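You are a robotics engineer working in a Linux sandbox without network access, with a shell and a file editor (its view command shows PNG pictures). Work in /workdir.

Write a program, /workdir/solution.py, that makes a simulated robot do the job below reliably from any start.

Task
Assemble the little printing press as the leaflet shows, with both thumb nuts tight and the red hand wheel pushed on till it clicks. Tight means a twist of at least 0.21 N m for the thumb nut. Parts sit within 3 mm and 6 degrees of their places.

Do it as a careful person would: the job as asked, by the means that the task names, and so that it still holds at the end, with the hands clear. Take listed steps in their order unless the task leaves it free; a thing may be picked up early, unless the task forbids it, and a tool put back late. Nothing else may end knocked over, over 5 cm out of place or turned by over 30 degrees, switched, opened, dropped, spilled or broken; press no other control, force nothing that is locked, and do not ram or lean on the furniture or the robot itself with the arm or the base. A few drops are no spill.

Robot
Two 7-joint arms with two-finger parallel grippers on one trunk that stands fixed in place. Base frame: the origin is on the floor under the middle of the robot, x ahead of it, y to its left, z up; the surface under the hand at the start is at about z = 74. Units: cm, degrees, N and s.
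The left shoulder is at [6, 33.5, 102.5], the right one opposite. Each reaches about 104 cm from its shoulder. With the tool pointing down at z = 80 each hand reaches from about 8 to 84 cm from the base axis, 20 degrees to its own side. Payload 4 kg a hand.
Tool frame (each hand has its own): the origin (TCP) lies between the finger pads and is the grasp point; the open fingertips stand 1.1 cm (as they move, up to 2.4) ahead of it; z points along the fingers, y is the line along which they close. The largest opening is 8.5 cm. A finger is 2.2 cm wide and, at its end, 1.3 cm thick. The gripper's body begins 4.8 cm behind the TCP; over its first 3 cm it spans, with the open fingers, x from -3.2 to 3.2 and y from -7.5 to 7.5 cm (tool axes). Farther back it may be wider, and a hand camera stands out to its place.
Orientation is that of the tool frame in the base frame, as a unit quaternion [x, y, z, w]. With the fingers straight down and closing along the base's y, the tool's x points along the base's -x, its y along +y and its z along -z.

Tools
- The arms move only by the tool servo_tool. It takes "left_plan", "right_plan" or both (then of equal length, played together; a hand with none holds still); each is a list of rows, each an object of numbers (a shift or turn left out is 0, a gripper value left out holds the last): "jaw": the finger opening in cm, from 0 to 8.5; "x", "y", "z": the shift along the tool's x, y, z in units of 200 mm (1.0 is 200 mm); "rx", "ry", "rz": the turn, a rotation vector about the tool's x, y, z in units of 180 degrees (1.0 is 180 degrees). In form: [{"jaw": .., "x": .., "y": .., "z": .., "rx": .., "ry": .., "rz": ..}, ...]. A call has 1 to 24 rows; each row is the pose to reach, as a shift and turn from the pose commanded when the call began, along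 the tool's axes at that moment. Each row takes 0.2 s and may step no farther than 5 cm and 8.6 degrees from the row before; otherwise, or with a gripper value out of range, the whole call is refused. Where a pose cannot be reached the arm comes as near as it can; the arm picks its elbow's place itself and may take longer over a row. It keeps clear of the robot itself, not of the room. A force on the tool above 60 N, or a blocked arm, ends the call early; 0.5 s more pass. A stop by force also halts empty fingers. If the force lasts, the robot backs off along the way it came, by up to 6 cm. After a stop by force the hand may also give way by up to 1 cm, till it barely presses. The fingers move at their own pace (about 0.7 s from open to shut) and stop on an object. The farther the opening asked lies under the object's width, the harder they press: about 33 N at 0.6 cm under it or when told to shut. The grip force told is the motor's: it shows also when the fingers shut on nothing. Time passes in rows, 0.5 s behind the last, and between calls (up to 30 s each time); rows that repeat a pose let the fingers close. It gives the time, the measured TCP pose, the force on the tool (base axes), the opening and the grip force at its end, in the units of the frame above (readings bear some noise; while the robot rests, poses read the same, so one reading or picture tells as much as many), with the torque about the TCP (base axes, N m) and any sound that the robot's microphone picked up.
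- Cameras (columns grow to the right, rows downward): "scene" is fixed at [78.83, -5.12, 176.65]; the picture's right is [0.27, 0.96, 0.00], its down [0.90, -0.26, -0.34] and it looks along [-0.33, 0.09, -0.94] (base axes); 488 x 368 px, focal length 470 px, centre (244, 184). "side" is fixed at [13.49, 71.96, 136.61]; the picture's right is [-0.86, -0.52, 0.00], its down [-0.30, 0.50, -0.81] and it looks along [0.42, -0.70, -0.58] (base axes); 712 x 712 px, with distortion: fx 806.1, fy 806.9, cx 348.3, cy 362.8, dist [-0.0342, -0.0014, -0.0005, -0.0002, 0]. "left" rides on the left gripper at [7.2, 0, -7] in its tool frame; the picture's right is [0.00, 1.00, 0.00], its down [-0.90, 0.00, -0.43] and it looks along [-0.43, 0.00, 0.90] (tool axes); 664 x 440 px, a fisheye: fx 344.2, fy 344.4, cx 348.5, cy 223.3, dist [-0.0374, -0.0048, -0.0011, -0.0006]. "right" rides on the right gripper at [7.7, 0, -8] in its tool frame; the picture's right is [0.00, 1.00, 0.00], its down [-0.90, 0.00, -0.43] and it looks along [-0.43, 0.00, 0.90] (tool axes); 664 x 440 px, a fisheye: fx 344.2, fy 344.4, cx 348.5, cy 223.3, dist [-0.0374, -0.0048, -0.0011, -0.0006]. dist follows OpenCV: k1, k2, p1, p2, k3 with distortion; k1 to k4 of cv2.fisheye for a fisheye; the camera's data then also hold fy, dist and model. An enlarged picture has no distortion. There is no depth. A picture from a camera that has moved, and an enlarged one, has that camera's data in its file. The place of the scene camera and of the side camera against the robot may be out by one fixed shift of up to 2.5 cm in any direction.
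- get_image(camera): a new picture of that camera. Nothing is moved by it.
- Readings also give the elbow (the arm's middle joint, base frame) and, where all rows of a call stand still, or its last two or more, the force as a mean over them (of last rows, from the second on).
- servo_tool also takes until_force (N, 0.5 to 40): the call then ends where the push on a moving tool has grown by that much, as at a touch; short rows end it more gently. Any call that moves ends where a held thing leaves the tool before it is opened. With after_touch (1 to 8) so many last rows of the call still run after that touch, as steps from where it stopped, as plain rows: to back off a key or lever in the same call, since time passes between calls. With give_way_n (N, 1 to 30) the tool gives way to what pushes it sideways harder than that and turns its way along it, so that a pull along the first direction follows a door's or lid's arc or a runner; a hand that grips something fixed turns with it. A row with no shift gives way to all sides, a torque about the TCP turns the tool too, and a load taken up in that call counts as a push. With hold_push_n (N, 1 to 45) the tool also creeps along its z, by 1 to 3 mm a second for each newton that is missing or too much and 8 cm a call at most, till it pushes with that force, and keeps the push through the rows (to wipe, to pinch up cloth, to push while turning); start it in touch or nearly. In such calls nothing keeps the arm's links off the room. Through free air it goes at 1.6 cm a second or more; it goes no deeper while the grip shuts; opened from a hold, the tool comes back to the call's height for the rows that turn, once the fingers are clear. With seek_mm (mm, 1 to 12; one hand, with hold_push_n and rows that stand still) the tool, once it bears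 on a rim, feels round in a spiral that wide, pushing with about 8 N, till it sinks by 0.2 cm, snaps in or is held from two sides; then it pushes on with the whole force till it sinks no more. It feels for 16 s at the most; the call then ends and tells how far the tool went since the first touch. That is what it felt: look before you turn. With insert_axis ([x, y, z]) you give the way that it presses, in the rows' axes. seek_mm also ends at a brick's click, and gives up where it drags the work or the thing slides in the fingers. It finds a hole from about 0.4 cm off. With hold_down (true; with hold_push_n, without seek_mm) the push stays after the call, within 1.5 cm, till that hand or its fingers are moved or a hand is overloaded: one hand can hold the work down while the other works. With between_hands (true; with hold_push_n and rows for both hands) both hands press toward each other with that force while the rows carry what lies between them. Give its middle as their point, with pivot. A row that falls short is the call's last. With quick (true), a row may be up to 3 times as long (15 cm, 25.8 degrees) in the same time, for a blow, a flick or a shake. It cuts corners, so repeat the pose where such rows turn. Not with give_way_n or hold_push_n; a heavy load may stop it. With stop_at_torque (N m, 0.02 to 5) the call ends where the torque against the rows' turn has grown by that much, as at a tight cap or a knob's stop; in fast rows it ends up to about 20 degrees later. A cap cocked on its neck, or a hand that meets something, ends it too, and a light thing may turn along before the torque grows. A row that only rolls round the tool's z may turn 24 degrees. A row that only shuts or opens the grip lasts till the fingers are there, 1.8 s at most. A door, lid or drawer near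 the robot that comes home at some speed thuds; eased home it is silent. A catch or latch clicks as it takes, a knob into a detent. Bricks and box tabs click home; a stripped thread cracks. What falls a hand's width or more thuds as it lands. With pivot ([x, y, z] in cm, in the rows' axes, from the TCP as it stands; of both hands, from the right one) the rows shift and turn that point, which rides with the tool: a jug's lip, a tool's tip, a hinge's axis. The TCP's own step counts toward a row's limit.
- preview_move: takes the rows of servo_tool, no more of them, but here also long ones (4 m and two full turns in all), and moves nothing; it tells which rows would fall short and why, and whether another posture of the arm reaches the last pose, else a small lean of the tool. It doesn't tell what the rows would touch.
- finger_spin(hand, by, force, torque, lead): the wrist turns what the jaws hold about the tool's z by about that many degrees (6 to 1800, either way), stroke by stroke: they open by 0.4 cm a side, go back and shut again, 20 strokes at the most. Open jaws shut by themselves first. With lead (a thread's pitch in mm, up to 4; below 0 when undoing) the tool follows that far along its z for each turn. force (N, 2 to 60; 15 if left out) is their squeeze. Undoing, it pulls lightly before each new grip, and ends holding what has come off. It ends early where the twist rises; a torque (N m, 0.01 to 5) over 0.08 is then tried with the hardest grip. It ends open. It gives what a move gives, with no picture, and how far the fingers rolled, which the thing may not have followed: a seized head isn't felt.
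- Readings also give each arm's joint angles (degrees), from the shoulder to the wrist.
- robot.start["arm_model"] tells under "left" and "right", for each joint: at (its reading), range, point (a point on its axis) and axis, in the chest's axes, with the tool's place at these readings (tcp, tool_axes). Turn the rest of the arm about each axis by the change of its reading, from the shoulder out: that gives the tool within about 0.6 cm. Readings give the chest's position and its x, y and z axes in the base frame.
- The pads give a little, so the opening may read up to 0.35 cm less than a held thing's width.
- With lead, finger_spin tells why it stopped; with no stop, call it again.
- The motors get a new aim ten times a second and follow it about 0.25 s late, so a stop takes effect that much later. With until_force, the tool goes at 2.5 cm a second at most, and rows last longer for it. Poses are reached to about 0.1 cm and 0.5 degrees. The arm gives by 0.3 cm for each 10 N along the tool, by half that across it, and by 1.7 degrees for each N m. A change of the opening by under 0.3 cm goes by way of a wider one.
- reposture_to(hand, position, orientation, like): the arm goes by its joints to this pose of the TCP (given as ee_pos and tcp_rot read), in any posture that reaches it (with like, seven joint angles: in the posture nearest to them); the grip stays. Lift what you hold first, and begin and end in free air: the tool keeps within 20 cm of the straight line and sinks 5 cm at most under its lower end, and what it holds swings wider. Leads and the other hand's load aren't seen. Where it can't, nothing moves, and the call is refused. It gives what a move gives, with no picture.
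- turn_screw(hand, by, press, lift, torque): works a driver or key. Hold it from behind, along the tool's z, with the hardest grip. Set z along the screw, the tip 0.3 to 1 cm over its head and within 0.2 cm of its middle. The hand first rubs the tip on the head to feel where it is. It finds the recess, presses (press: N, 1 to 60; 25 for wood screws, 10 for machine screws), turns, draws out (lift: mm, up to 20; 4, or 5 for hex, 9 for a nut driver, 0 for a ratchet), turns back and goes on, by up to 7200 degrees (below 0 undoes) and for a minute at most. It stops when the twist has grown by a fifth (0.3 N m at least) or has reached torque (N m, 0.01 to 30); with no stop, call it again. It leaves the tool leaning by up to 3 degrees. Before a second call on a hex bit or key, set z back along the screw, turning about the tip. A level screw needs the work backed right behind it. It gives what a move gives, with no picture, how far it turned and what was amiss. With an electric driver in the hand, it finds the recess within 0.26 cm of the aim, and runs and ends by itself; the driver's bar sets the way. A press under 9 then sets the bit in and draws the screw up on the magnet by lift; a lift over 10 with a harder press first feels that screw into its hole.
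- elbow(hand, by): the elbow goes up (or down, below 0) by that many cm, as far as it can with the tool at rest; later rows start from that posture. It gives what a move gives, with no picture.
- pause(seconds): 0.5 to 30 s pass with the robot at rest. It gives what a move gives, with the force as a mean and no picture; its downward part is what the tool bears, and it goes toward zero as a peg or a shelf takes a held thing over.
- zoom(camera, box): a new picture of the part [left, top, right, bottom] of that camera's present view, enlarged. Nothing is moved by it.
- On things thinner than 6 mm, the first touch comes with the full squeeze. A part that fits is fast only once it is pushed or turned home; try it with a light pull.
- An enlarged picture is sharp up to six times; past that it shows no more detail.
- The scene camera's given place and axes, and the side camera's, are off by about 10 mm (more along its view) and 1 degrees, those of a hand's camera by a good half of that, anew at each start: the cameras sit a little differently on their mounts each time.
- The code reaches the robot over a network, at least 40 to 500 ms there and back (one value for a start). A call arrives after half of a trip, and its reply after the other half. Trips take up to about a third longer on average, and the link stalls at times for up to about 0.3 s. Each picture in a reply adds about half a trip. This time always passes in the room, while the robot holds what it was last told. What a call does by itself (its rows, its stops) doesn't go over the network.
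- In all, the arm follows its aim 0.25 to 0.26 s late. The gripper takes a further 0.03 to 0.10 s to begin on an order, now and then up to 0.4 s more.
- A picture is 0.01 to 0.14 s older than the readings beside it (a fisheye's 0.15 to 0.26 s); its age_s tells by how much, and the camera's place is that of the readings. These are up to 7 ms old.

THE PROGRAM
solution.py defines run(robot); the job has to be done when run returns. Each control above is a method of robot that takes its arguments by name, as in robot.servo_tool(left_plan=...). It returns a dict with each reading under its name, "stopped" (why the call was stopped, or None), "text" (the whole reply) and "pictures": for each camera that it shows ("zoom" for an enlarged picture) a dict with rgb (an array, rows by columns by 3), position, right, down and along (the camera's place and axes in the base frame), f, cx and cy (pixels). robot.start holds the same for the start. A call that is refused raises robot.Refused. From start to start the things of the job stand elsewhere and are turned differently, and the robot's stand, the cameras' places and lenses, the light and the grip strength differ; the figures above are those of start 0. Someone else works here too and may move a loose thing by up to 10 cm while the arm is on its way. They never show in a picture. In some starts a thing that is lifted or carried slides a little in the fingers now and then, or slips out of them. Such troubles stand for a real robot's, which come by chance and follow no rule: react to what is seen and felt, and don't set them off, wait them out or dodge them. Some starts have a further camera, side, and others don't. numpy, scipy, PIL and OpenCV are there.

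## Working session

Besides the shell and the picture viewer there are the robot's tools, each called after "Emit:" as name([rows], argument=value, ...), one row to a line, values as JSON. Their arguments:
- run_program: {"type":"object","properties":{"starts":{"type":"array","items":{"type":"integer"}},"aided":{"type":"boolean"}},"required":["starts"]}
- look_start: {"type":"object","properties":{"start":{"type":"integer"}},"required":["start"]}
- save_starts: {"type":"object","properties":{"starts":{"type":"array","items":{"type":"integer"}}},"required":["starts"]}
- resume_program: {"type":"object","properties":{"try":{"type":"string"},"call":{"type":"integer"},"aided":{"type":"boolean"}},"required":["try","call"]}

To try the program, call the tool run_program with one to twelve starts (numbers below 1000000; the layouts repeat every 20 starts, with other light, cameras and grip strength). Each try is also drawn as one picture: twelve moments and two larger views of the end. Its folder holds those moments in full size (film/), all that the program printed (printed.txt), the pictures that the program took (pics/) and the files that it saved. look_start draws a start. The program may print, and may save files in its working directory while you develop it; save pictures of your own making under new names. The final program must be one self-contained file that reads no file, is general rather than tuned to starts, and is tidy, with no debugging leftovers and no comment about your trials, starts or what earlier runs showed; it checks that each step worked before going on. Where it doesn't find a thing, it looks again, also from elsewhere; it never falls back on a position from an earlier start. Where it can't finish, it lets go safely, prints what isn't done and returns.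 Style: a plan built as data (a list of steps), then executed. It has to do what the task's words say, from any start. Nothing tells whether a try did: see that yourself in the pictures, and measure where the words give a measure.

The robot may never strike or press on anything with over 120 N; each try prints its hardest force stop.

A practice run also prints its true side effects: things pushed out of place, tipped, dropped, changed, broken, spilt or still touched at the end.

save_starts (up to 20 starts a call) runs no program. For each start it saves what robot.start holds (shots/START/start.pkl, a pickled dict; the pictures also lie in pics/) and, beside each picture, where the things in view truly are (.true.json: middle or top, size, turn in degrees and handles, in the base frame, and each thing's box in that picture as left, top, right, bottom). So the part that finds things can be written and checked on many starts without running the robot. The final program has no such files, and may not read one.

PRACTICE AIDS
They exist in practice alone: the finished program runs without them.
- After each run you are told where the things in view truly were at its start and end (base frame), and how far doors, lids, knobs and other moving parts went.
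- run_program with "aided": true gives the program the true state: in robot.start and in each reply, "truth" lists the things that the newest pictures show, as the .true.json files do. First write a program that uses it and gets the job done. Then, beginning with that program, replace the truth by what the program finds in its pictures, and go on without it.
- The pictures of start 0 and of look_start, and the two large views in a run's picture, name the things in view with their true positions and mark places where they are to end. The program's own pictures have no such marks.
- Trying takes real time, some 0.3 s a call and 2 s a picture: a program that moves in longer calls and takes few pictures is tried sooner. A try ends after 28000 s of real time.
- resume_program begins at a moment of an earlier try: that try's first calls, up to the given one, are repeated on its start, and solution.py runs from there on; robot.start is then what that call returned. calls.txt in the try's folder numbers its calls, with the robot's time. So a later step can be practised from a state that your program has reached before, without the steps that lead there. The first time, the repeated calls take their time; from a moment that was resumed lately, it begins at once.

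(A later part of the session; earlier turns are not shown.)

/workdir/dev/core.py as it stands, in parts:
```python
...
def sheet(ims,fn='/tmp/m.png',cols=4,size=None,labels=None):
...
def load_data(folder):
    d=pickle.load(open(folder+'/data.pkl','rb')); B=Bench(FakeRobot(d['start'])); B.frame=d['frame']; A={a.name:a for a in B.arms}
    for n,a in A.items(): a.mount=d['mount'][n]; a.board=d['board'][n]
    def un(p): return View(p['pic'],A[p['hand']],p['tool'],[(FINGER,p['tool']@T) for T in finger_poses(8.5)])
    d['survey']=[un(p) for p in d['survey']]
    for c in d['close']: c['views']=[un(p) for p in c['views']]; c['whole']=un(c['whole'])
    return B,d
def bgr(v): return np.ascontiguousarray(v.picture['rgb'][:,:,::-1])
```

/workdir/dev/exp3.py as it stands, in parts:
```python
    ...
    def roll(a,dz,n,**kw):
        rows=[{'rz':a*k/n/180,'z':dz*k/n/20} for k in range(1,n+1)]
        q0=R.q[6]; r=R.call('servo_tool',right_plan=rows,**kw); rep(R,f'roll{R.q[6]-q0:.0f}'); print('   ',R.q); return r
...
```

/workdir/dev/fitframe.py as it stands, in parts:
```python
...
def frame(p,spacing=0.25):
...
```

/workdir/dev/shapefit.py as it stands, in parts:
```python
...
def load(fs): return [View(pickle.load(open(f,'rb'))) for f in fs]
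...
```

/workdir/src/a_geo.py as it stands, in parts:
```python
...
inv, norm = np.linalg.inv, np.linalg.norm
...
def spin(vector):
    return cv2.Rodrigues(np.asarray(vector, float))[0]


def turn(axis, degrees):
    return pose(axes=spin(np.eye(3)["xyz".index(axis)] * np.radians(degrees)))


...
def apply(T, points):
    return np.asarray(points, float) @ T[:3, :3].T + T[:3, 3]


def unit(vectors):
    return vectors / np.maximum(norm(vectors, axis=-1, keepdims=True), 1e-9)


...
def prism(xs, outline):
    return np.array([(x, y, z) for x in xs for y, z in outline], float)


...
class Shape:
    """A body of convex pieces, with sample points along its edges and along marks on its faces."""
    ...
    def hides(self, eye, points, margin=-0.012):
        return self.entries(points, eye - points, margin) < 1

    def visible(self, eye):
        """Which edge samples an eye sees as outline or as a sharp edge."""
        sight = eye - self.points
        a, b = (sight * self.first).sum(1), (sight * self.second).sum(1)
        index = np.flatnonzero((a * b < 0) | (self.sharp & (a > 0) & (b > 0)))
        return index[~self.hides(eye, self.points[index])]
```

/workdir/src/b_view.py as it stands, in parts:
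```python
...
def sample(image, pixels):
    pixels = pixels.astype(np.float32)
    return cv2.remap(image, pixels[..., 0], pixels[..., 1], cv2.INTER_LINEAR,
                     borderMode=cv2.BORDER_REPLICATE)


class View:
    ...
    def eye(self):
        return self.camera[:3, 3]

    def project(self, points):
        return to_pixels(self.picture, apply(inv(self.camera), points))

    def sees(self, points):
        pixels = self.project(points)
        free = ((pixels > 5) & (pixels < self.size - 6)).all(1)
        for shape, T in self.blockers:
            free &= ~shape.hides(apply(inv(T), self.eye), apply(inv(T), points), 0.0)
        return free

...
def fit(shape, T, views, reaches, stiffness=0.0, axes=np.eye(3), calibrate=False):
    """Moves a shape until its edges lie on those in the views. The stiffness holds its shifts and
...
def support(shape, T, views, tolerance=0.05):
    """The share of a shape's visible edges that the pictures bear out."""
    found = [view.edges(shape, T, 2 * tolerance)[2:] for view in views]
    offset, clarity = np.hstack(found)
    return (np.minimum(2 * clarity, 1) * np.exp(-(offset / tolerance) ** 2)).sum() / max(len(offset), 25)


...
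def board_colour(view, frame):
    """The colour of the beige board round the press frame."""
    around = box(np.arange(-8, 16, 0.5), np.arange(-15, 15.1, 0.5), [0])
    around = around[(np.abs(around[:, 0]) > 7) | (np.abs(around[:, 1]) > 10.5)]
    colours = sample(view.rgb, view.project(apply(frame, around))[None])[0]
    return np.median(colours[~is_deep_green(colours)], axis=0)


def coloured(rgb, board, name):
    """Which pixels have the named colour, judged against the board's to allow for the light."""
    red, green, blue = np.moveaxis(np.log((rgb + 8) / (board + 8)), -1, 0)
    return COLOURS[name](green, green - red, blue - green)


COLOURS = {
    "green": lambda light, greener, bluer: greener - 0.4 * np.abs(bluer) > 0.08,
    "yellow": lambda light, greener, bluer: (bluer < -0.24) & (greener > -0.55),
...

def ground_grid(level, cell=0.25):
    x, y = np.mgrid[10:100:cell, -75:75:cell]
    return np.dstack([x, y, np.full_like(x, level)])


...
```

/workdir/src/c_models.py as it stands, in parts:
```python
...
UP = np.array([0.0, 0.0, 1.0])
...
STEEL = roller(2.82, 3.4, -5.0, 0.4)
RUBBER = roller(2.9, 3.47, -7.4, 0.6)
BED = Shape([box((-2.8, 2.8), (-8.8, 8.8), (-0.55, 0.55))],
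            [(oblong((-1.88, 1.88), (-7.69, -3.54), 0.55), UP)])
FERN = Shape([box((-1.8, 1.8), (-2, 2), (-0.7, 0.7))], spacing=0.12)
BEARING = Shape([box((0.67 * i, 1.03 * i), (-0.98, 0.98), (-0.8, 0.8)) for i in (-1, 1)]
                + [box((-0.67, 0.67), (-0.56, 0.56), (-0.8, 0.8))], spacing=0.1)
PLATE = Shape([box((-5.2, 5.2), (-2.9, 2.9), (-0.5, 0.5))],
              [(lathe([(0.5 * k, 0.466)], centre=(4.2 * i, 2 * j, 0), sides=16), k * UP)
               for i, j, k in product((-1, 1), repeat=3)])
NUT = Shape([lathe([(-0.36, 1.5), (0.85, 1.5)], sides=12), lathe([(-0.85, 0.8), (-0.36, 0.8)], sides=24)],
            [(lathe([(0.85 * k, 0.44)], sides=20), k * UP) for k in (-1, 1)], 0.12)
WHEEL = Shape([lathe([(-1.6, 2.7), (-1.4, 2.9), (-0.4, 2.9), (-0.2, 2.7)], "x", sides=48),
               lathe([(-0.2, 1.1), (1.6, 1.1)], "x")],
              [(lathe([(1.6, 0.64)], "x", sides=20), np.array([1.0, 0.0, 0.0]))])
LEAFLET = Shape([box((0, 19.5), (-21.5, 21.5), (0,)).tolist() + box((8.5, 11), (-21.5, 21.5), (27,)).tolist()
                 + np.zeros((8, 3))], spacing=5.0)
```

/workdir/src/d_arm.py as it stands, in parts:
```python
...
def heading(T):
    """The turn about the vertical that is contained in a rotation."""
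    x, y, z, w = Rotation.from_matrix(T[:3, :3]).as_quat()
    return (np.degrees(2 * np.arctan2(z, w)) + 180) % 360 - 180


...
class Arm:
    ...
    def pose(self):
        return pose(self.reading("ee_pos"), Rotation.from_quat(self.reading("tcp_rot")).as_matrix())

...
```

View /tmp/m.png

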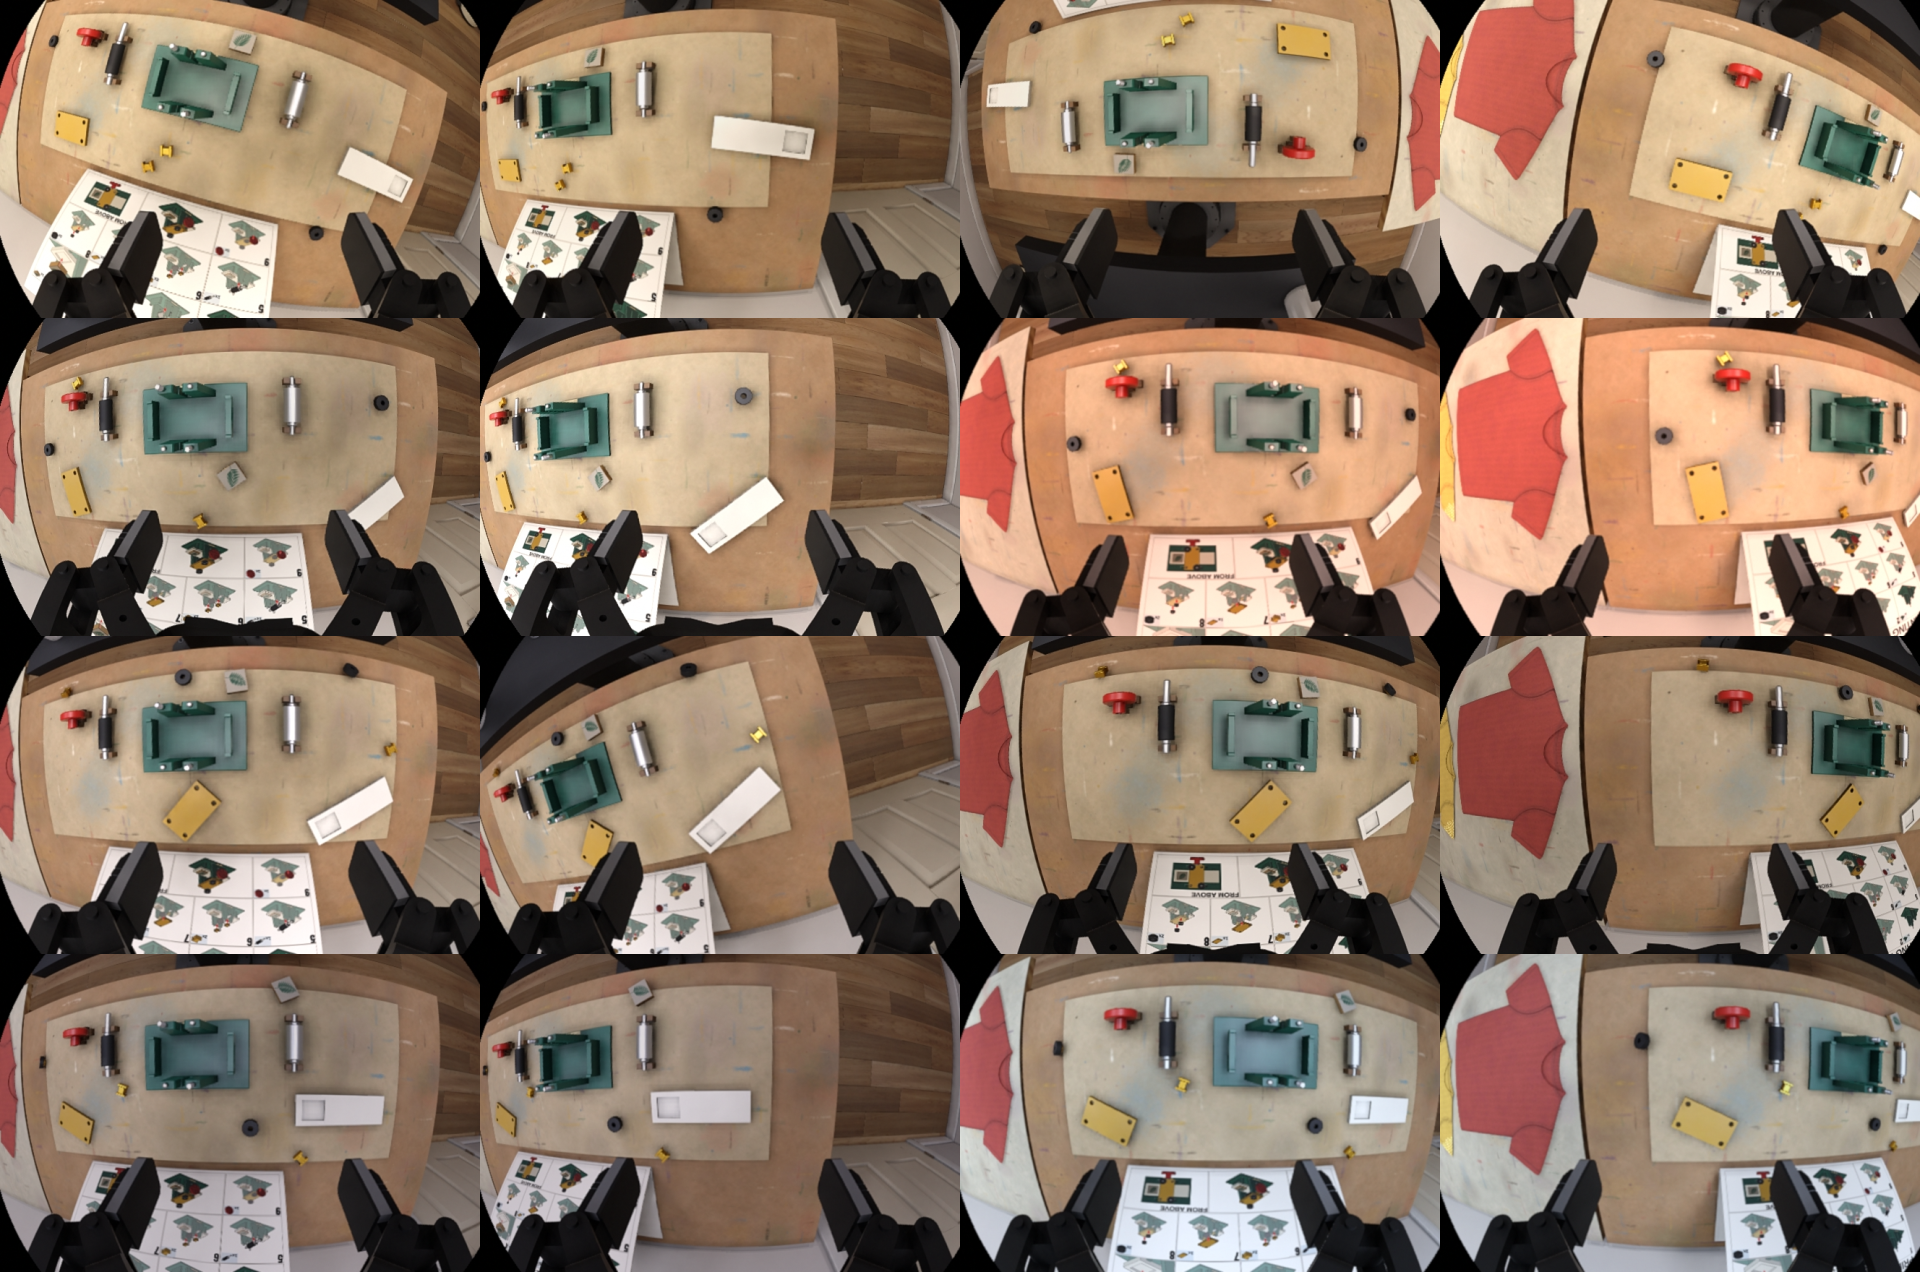

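```bash
cd /workdir; cat > /tmp/t.py <<'E'
exec(open('/workdir/dev/core.py').read())
for s in range(20):
    st=pickle.load(open(f'/workdir/shots/{s}/start.pkl','rb')); print(s,np.round(st['left_joint angles']).astype(int),np.round(st['right_joint angles']).astype(int))
ims=[];lab=[]
for s in (102,103,105,108,109,112):
    B,d=load_data(f'runs/010_start{s}')
    for c in d['close']:
        n=c['truth']['name'].split()[-1]
        if n in('block','bearing','nut','bed'): ims+=[bgr(v) for v in c['views'][:1+(c['truth']['tilt']>20 or n=='bed')]]; lab+=[f"{s} {c['truth']['tilt']}"]*(len(ims)-len(lab))
sheet(ims,size=245,cols=8,labels=lab)
E
python /tmp/t.py
```

```text
0 [  0  30 -35  75  17  80 146] [-32  34 -74  84  32  86 139]
1 [  0  22 -42  82  14  82 139] [ -7  16 -40  83  10  84 146]
2 [  6  20 -31  83  10  81 143] [-26  33 -67  81  30  85 140]
3 [-27  33 -68  82  30  86 140] [ -7  31 -45  75  21  82 144]
4 [141 -46  84  88  46  96 126] [-25  33 -65  84  30  82 139]
5 [-43  33 -71  82  31  86 153] [  2  35 -39  73  21  80 140]
6 [-16  23 -40  88  15  74 155] [  1  17 -34  78   9  88 146]
7 [ -6  13 -36  84   8  86 150] [  2  22 -37  85  13  78 140]
8 [  13   14   30   91   -7   78 -162] [ 45  20  -1  76   0  84 134]
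9 [-40  22 -64  85  20  85 156] [ -7  19 -45  86  14  81 142]
10 [ -1   8 -23  87   3  85 158] [-20  32 -56  86  26  76 142]
11 [-41  27 -71  90  26  82 149] [ -4  30 -41  76  20  80 144]
12 [134 -41  85  91  41  92 132] [  7  22 -32  84  12  77 140]
13 [  5  17 -29  80   8  85 146] [-13  16 -48  83  12  86 146]
14 [-18  12 -27  86   6  83 171] [  5  22 -35  84  12  78 140]
15 [ -7  15 -39  87  10  81 148] [ -4  19 -42  85  13  81 142]
16 [-27  32 -46  81  23  77 160] [  8  21 -32  77  11  85 141]
17 [ -5  19 -24  81   8  82 161] [-15  31 -52  80  25  80 142]
18 [ -1  14 -30  87   7  81 151] [-20  31 -56  86  26  76 142]
19 [ -9  32 -48  77  24  81 141] [-39  35 -83  82  35  92 139]
```

View /tmp/m.png

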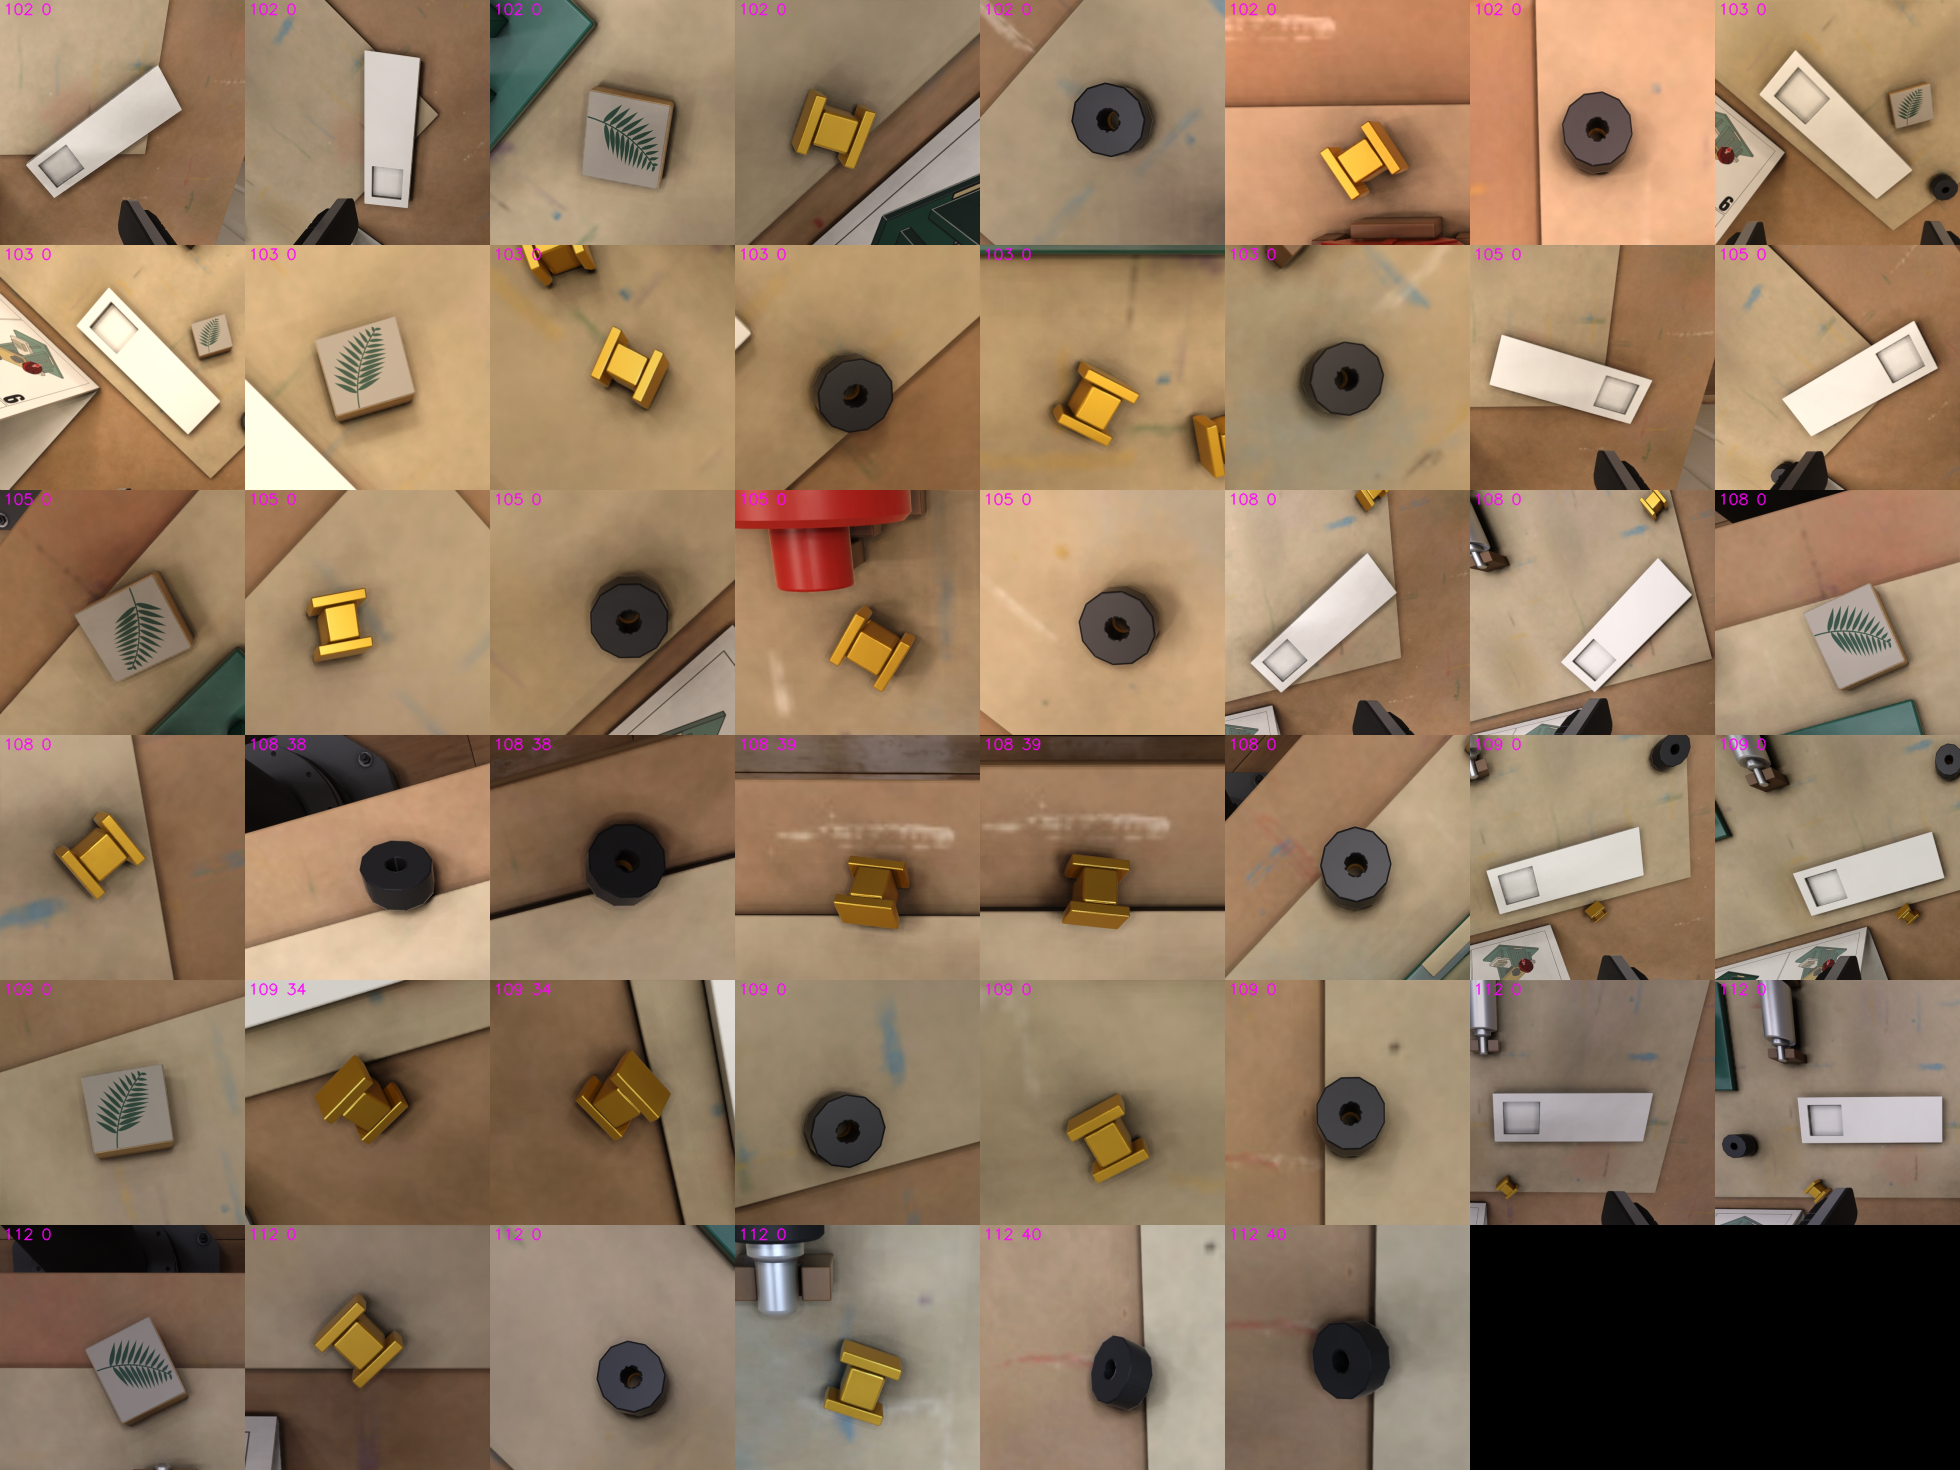

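```bash
cd /workdir; python - <<'E'
s=open('src/b_view.py').read()
a=s.index('def ground_grid')
s=s[:a]+'''class Plan:
    """A level grid over part of the table, onto which pictures are laid."""

    def __init__(self, centre, half_sizes, cell):
        self.cell = cell
        offsets = [cell * np.arange(-round(half / cell), round(half / cell) + 1) for half in half_sizes]
        self.points = np.dstack(np.meshgrid(*offsets, [0.0], indexing="ij")) + centre
        self.shape = self.points.shape[:2]

    def laid(self, view, image):
        return sample(image.astype(np.float32), view.project(self.points))

    def seen(self, view):
        return view.sees(self.points.reshape(-1, 3), 0.25).reshape(self.shape)

    def blend(self, views, masks):
        """Masks of several views as one map, each counting most where it looks straight down."""
        total, weights = 0.0, 1e-6
        for view, mask in zip(views, masks):
            weight = self.seen(view) * unit(view.eye - self.points)[..., 2].clip(0) ** 14
            total, weights = total + weight * self.laid(view, mask), weights + weight
        return (total / (weights + 0.001)).astype(np.float32)

    def share(self, image, yaw, outer, inner=(0, 0), ahead=0.0):
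        """The mean of a map over a turned rectangle, less an inner one, round every cell."""
        count = int(np.ceil((norm(outer) / 2 + abs(ahead)) / self.cell))
        x, y = np.mgrid[-count:count + 1, -count:count + 1] * self.cell
        c, s = np.cos(np.radians(yaw)), np.sin(np.radians(yaw))
        along, across = 2 * np.abs(c * x + s * y - ahead), 2 * np.abs(c * y - s * x)
        kernel = (along <= outer[0]) & (across <= outer[1]) & ~((along < inner[0]) & (across < inner[1]))
        return cv2.filter2D(image, -1, kernel / kernel.sum(), borderType=cv2.BORDER_CONSTANT)

    def peaks(self, scores, least, spacing):
        """The best places of a map, best first."""
        scores, found = scores.copy(), []
        while scores.max() > least and len(found) < 6:
            found.append((scores.max(), self.points[np.unravel_index(scores.argmax(), self.shape)]))
            scores[norm(self.points - found[-1][1], axis=2) < spacing] = 0
        return found


def edge_responses(image):
    """For eight directions, how near each cell lies to an edge across that direction."""
    dx, dy = np.gradient(image, axis=(0, 1))
    slopes = [norm(np.cos(a) * dx + np.sin(a) * dy, axis=2) for a in np.arange(8) * np.pi / 8]
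    maps = []
    for k, slope in enumerate(slopes):
        edge = np.clip((slope - 1.5 * slopes[k - 4]) / 0.035, 0, 1).astype(np.float32)
        maps.append(np.maximum.reduce([weight * cv2.dilate(edge, np.ones((size, size)))
                                       for size, weight in ((1, 1.0), (3, 0.85), (5, 0.45))]))
    return np.array(maps) - 0.5 * np.mean(maps, axis=0)


def search(shape, views, centre, guesses, scope):
    """Slides each guess (axes, and heights to try) over a level plane round the centre; gives the
    poses that match the pictures' edges best."""
    cell = max(0.08, shape.radius / 45)
    plan = Plan(centre, [1.3 * shape.radius + scope + 1.5] * 2, cell)
    maps = [edge_responses(plan.laid(view, cv2.GaussianBlur(view.tone, (0, 0), 0.4 * cell * view.scale(centre))))
            for view in views]
    slides = np.array(list(product(range(-int(scope / cell), int(scope / cell) + 1, 2), repeat=2)))
    flat_slides = slides[:, 0] * plan.shape[1] + slides[:, 1]
    ranked = []
    for axes, heights in guesses:
        outlines = []
        for view in views:
            index = shape.visible(axes.T @ (view.eye - centre))
            index = index[np.linspace(0, len(index) - 1, 70).astype(int)]
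            outlines.append((shape.points[index] @ axes.T, shape.tangents[index] @ axes.T))
        for height in heights:
            place, scores = np.r_[centre[:2], height], 0.0
            for view, responses, (points, tangents) in zip(views, maps, outlines):
                rays = points + place - view.eye
                spots = view.eye + rays * (centre[2] - view.eye[2]) / rays[:, 2:]
                cells = np.rint((spots - plan.points[0, 0])[:, :2] / cell).astype(int)
                across = np.cross(rays, tangents)
                bins = np.rint(np.arctan2(across[:, 1], across[:, 0]) * 8 / np.pi).astype(int) % 8
                flat = (bins * plan.shape[0] + cells[:, 0]) * plan.shape[1] + cells[:, 1]
                scores = scores + responses.take(flat[:, None] + flat_slides, mode="clip").mean(0)
            ranked.append((scores.max(), pose(place + np.r_[slides[scores.argmax()] * cell, 0], axes)))
    return [T for _, T in sorted(ranked, key=lambda pair: -pair[0])]

'''
s=s.replace('''    def sees(self, points):''','''    def scale(self, point):
        """Pixels per cm at a point."""
        return self.picture["f"] / norm(point - self.eye)

    def sees(self, points, margin=0.0):''').replace("apply(inv(T), points), 0.0)","apply(inv(T), points), margin)")
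s=s.replace('''COLOURS = {''','''COLOURS = {
    "ground": lambda light, greener, bluer: (np.abs(light + 0.15) < 0.6) & (np.abs(bluer + 0.03) < 0.13) & (greener < 0.07) & (greener > -0.33),''')
open('src/b_view.py','w').write(s)
E
cat > /tmp/t.py <<'E'
exec(open('/workdir/dev/core.py').read())
ims=[]
PAL={'ground':(60,60,60),'grey':(160,160,160),'white':(255,255,255),'black':(255,0,255),'green':(0,200,0),'yellow':(0,255,255),'red':(0,0,255)}
for s in (100,102,103,105,108,112):
    B,d=load_data(f'runs/010_start{s}'); V=d['survey']; P=Plan(apply(B.frame,(6,0,1)),(27,60),0.25)
    boards=[board_colour(v,B.frame) for v in V]; print(np.round(boards).tolist())
    im=np.zeros(P.shape+(3,),np.uint8)
    for n,c in PAL.items(): im[P.blend(V,[coloured(v.rgb,b,n) for v,b in zip(V,boards)])>.5]=c
    ims+=[np.dstack([P.blend(V,[v.rgb[...,k] for v in V]) for k in (2,1,0)]).astype(np.uint8),im]
sheet(ims,cols=4)
E
python /tmp/t.py
```

```text
[[201.0, 173.0, 132.0], [209.0, 182.0, 143.0], [204.0, 177.0, 140.0], [227.0, 198.0, 156.0]]
[[179.0, 159.0, 131.0], [231.0, 207.0, 173.0], [226.0, 171.0, 131.0], [249.0, 190.0, 147.0]]
[[162.0, 133.0, 93.0], [174.0, 145.0, 103.0], [183.0, 150.0, 108.0], [195.0, 162.0, 118.0]]
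[[218.0, 186.0, 134.0], [251.0, 216.0, 165.0], [192.0, 159.0, 117.0], [211.0, 174.0, 129.0]]
[[181.0, 155.0, 125.0], [182.0, 161.0, 130.0], [174.0, 152.0, 122.0], [163.0, 142.0, 114.0]]
[[143.0, 127.0, 110.0], [165.0, 147.0, 131.0], [174.0, 166.0, 151.0], [169.0, 162.0, 148.0]]
```

View /tmp/m.png

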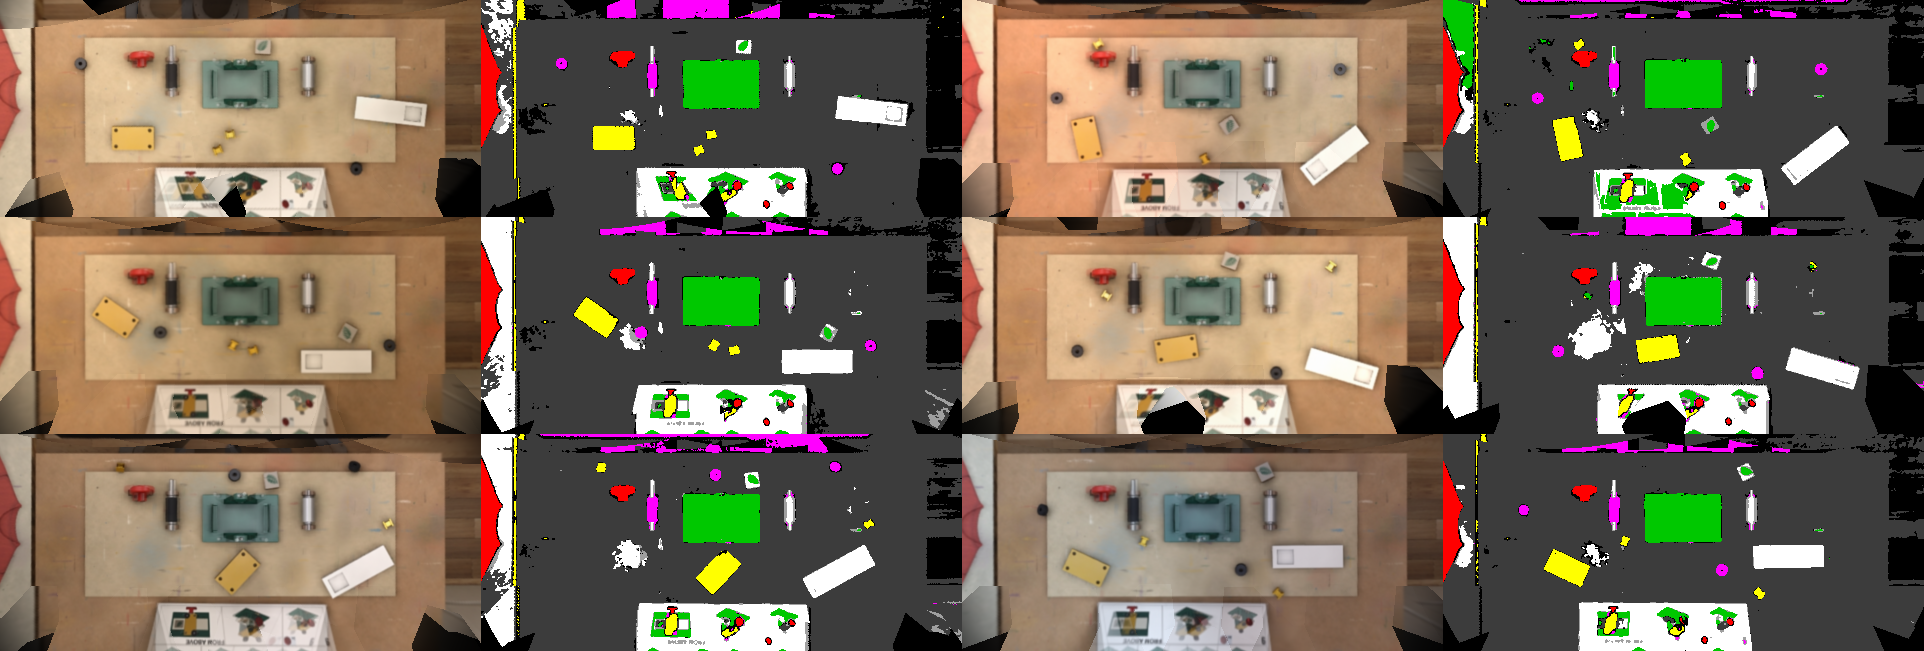

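```bash
cd /workdir; python - <<'E'
s=open('src/b_view.py').read()
a=s.index('    def blend('); b=s.index('    def share(')
s=s[:a]+s[b:]
s=s.replace('''def edge_responses(image):''','''def sightings(part, views, plan, frame, bodies):
    """Where patches of the part's colour and size show in whole pictures, the likeliest first."""
    best = np.zeros(plan.shape)
    patch = np.array(part.patch)
    points = plan.points.reshape(-1, 3)
    for view in views:
        usable = plan.seen(view)
        for shape, T in bodies:
            usable &= ~shape.hides(apply(inv(T), view.eye), apply(inv(T), points), 0.3).reshape(plan.shape)
        board = board_colour(view, frame)
        own, ground = (plan.laid(view, coloured(view.rgb, board, name)) * usable for name in (part.colour, "ground"))
        ground = np.maximum(ground, 0.6 * ~usable).astype(np.float32)
        steepness = unit(view.eye - plan.points)[..., 2]
        for yaw in range(0, 180, 15) if patch[0] != patch[1] else (0,):
            inside = plan.share(own, yaw, patch)
            alike, bare = (plan.share(image, yaw, patch + 5, patch + 2.4) for image in (own, ground))
            best = np.maximum(best, (inside - 2 * alike) * (0.3 + 0.7 * bare) * (0.4 + 0.6 * steepness))
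    return [place for _, place in plan.peaks(best, 0.2, 0.5 * patch[0] + 1.2)]


def leaflet_in(views, plan, frame):
    """The pose of the leaflet's foot: a long white strip with bare ground before it and beside it."""
    white = np.max([plan.laid(view, coloured(view.rgb, board_colour(view, frame), "white")) * plan.seen(view)
                    for view in views], axis=0)
    found = []
    for yaw in heading(frame) + np.arange(-12, 13, 2):
        scores = plan.share(white, yaw, (1.5, 42), ahead=0.75) - plan.share(white, yaw, (1.5, 42), ahead=-1.0)
        scores -= 0.3 * plan.share(white, yaw, (1.5, 48), (2, 43), ahead=0.75)
        found += [(score, pose(place) @ turn("z", yaw)) for score, place in plan.peaks(scores, 0.55, 100)]
    return max(found, key=lambda pair: pair[0], default=(0, None))[1]


def edge_responses(image):''')
s+='''
def likeness(part, T, views):
    """How well the pictures bear a part out at a pose, by its edges and its colour."""
    body = part.shape.pieces[0]
    inner = apply(T, 0.4 * body.mean(0) + 0.6 * body)
    shares = []
    for view in views:
        board = view.arm.board * np.median(view.rgb[::8, ::8, 1]) / view.arm.board[1]
        colours = sample(view.rgb, view.project(np.r_[inner, (inner + T[:3, 3]) / 2])[None])
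        shares.append(np.any([coloured(colours, board, name) for name in part.hues], axis=0).mean())
    return support(part.shape, T, views) * min(1.0, 0.4 + 1.5 * np.mean(shares))


def identify(part, views, centre, levels, scope):
    """Finds a part near the centre, resting on one of the levels: upright, on another side, or aslant.
    Gives its pose and how well that is borne out."""
    best = None, 0.0
    for ups in part.attitudes():
        guesses = []
        for up in ups:
            lie = Rotation.align_vectors([UP], [up])[0].as_matrix()
            depth = -(part.shape.corners @ up).min()
            guesses += [(spin(UP * np.radians(yaw)) @ lie, [level + depth for level in levels])
                        for yaw in part.yaws(up)]
        for T in search(part.shape, views, centre, guesses, scope)[:8]:
            T = fit(part.shape, T, views, (0.35, 0.25), (0, 0, 0, 20, 20, 0))
            T = fit(part.shape, T, views, (0.2, 0.12, 0.08, 0.06))
            best = max(best, (T, likeness(part, T, views)), key=lambda pair: pair[1])
        if best[1] > part.sure:
            break
    return best

'''
open('src/b_view.py','w').write(s)
s=open('src/c_models.py').read()
a=s.index('LEAFLET =')
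s=s[:a]+'''LEAFLET = Shape([prism((-21.5, 21.5), [(0, 0), (-19.5, 0), (-11, 27), (-8.5, 27)]) @ turn("z", 90)[:3, :3].T],
                spacing=5.0)

X, Y = np.eye(3)[:2]
HALF_TURNS = [np.eye(4)] + [turn(axis, 180) for axis in "xyz"]


@dataclass(eq=False)
class Part:
    name: str
    shape: Shape
    colour: str         # the colour by which it is spotted from afar ...
    patch: tuple        # ... and the size of that patch
    hues: tuple         # the colours that its body may show from near by
    twins: list         # the turns that leave it looking the same
    sides: tuple        # its directions that may point up as it lies, other than z
    axle: str = ""      # the axis about which it is round
    sure: float = 0.6

    def attitudes(self):
        """Which of its directions may point up, in groups from the usual to the rare."""
        yield [UP]
        if self.sides:
            yield self.sides
        if self.shape.radius < 3.5:
            z = np.linspace(-0.995, 0.995, 200)
            around = np.arange(200) * np.pi * (3 - np.sqrt(5))
            ups = np.c_[np.sqrt(1 - z ** 2) * np.cos(around), np.sqrt(1 - z ** 2) * np.sin(around), z]
            if self.axle:
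                lean = np.radians(np.arange(10, 180, 13))
                ups = np.roll(np.c_[np.sin(lean), 0 * lean, np.cos(lean)], "xyz".index(self.axle) + 1, axis=1)
            yield [up for up in ups if all(tuple(up.round(3)) >= tuple(apply(T, up).round(3)) for T in self.twins)]

    def yaws(self, up):
        step = min(12.0, 40 / self.shape.radius)
        if self.axle and abs(up["xyz".index(self.axle)]) > 0.999:
            return np.arange(0, 30, 7.5)
        half = any(apply(T, up) @ up > 0.999 for T in self.twins[1:])
        return np.arange(0, 180 if half else 360, step)


STEEL_ROLLER = Part("steel roller", STEEL, "grey", (5.4, 2.2), ("grey", "white"), [np.eye(4), turn("z", 180)], (), "x")
PRESS_BED = Part("press bed", BED, "white", (17, 5), ("white", "grey"), [np.eye(4)], (-UP, X, -X))
FERN_BLOCK = Part("fern block", FERN, "green", (1.6, 1.6), ("green", "grey", "ground"), HALF_TURNS, (X, Y))
RUBBER_ROLLER = Part("rubber roller", RUBBER, "black", (5.4, 2.4), ("black",), [np.eye(4)], (), "x")
BRASS_BEARING = Part("bearing", BEARING, "yellow", (1.5, 1.5), ("yellow",), HALF_TURNS, (X, Y))
TOP_PLATE = Part("top plate", PLATE, "yellow", (10, 5.4), ("yellow",), HALF_TURNS, (Y,))
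THUMB_NUT = Part("thumb nut", NUT, "black", (2.1, 2.1), ("black",), [np.eye(4)], (-UP, X), "z")
HAND_WHEEL = Part("hand wheel", WHEEL, "red", (4.6, 2.0), ("red",), [np.eye(4)], (X, -X), "x")

'''
open('src/c_models.py','w').write(s)
E
cat >> dev/core.py <<'E'
KIND={'steel roller':STEEL_ROLLER,'press bed':PRESS_BED,'fern printing block':FERN_BLOCK,'rubber roller':RUBBER_ROLLER,'brass bearing':BRASS_BEARING,'top plate':TOP_PLATE,'thumb nut':THUMB_NUT,'red hand wheel':HAND_WHEEL}
E
cat > /tmp/t.py <<'E'
import time
exec(open('/workdir/dev/core.py').read())
for s in (100,101,102,103,104,105,108,109,112,116):
    B,d=load_data(f'runs/010_start{s}'); V=d['survey']; t=time.time()
    L=leaflet_in(V,Plan(np.r_[B.frame[:2,3]+(20,0),74],(12,45),.25),B.frame); lt=[t for t in d['truth'] if 'leaf' in t['name']]
    o=f"{s} leaflet {L[:2,3].round(1)} {heading(L):.0f} vs {lt and lt[0]['centre'][:2]} "
    P=Plan(apply(B.frame,(6,0,1)),(27,60),0.33)
    for n,part in KIND.items():
        C=sightings(part,V,P,B.frame,[(LEAFLET,L)]); tr=[np.array(t['centre']) for t in d['truth'] if t['name']==n]
        o+=f"| {n.split()[0][:3]} "+' '.join(f"{min(norm((c-q)[:2]) for q in tr):.1f}" if min(norm((c-q)[:2]) for q in tr)<3 else 'X' for c in C)
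    print(o,round(time.time()-t))
E
python /tmp/t.py
```

```text
100 leaflet [71.9 -0.5] 0 vs [81.2, 0.0] | ste 0.6 X X X X X| pre 0.4 X X X X X| fer 0.4 X X X X 2.0| rub 0.9 X X X X X| bra 0.3 0.2 X X X X| top 0.3 X| thu 0.1 0.1 X X X X| red 1.4 X X X X X 13
101 leaflet [62.1 -6.5] -2 vs [71.6, -7.9] | ste 0.7 X X X X X| pre 0.3 X X X X| fer 0.3 X X X X X| rub 0.9 X X X X X| bra 0.2 0.1 X X X X| top 0.3 X| thu 0.1 0.0 X X X X| red 1.6 3.0 X X X X 12
102 leaflet [62.2 -1.8] 0 vs [71.5, -1.2] | ste 0.3 X X X X X| pre 0.3 X X X X X| fer 0.3 X X X X X| rub 1.1 X X X X X| bra 0.5 0.4 X X X 1.6| top 0.2| thu 0.1 0.2 X X X X| red 1.0 X X X X X 11
103 leaflet [66.9  2.8] 0 vs [] | ste 0.6 X X X X X| pre 0.2 X X X X X| fer 0.2 X X X X X| rub 1.0 X X X X X| bra 0.2 0.3 X X X X| top 0.1| thu 0.1 0.1 X X X X| red 1.0 X X X 11
104 leaflet [62.5  1.8] 0 vs [71.7, -0.1] | ste 0.2 X X X X X| pre 0.3 X X X| fer 0.4 X X X X X| rub 1.0 X X X X X| bra 0.4 0.2 X 1.7 X X| top 0.1| thu 0.1 0.3 X X X X| red 0.9 X X X X X 11
105 leaflet [71.9 -1.8] -0 vs [] | ste 0.6 X X X X X| pre 0.3 X X X X X| fer 0.3 X X X X X| rub 0.9 X X X X X| bra 0.2 0.1 X X X X| top 0.1| thu 0.2 0.3 X X X X| red 1.0 X 11
108 leaflet [62.4  5.8] -0 vs [71.7, 5.3] | ste 0.6 X X X X X| pre 0.3 X X X X X| fer 0.4 1.9 X X X X| rub 1.0 X X X X X| bra 0.3 0.1 2.0 X X X| top 0.2| thu 0.2 0.1 X X X X| red 1.0 X X X X 11
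109 leaflet [67.   4.3] 0 vs [76.2, 5.0] | ste 0.3 X X X X X| pre 0.4 X X X X X| fer 0.4 X X X 1.8 X| rub 1.0 X X X X X| bra 0.2 0.1 X 1.8 X X| top 0.3| thu 0.1 0.2 X X X X| red 0.9 X X X X X 12
112 leaflet [67.2 -2.2] 0 vs [76.4, -0.1] | ste 0.6 X X X X X| pre 0.5 X X X X| fer 0.3 2.0 X X X X| rub 0.9 X X X X X| bra 0.2 0.1 X X X X| top 0.2| thu 0.1 0.2 X X X X| red 1.0 X X X X X 11
116 leaflet [67.  21.2] 0 vs [76.2, 15.0] | ste 0.3 X X X X X| pre 0.2 X X X X X| fer 0.2 X X X X X| rub 1.1 X X X X X| bra 0.2 0.2 X X X X| top 0.2| thu 0.3 0.2 X X X X| red 1.6 X X X X X 10
```

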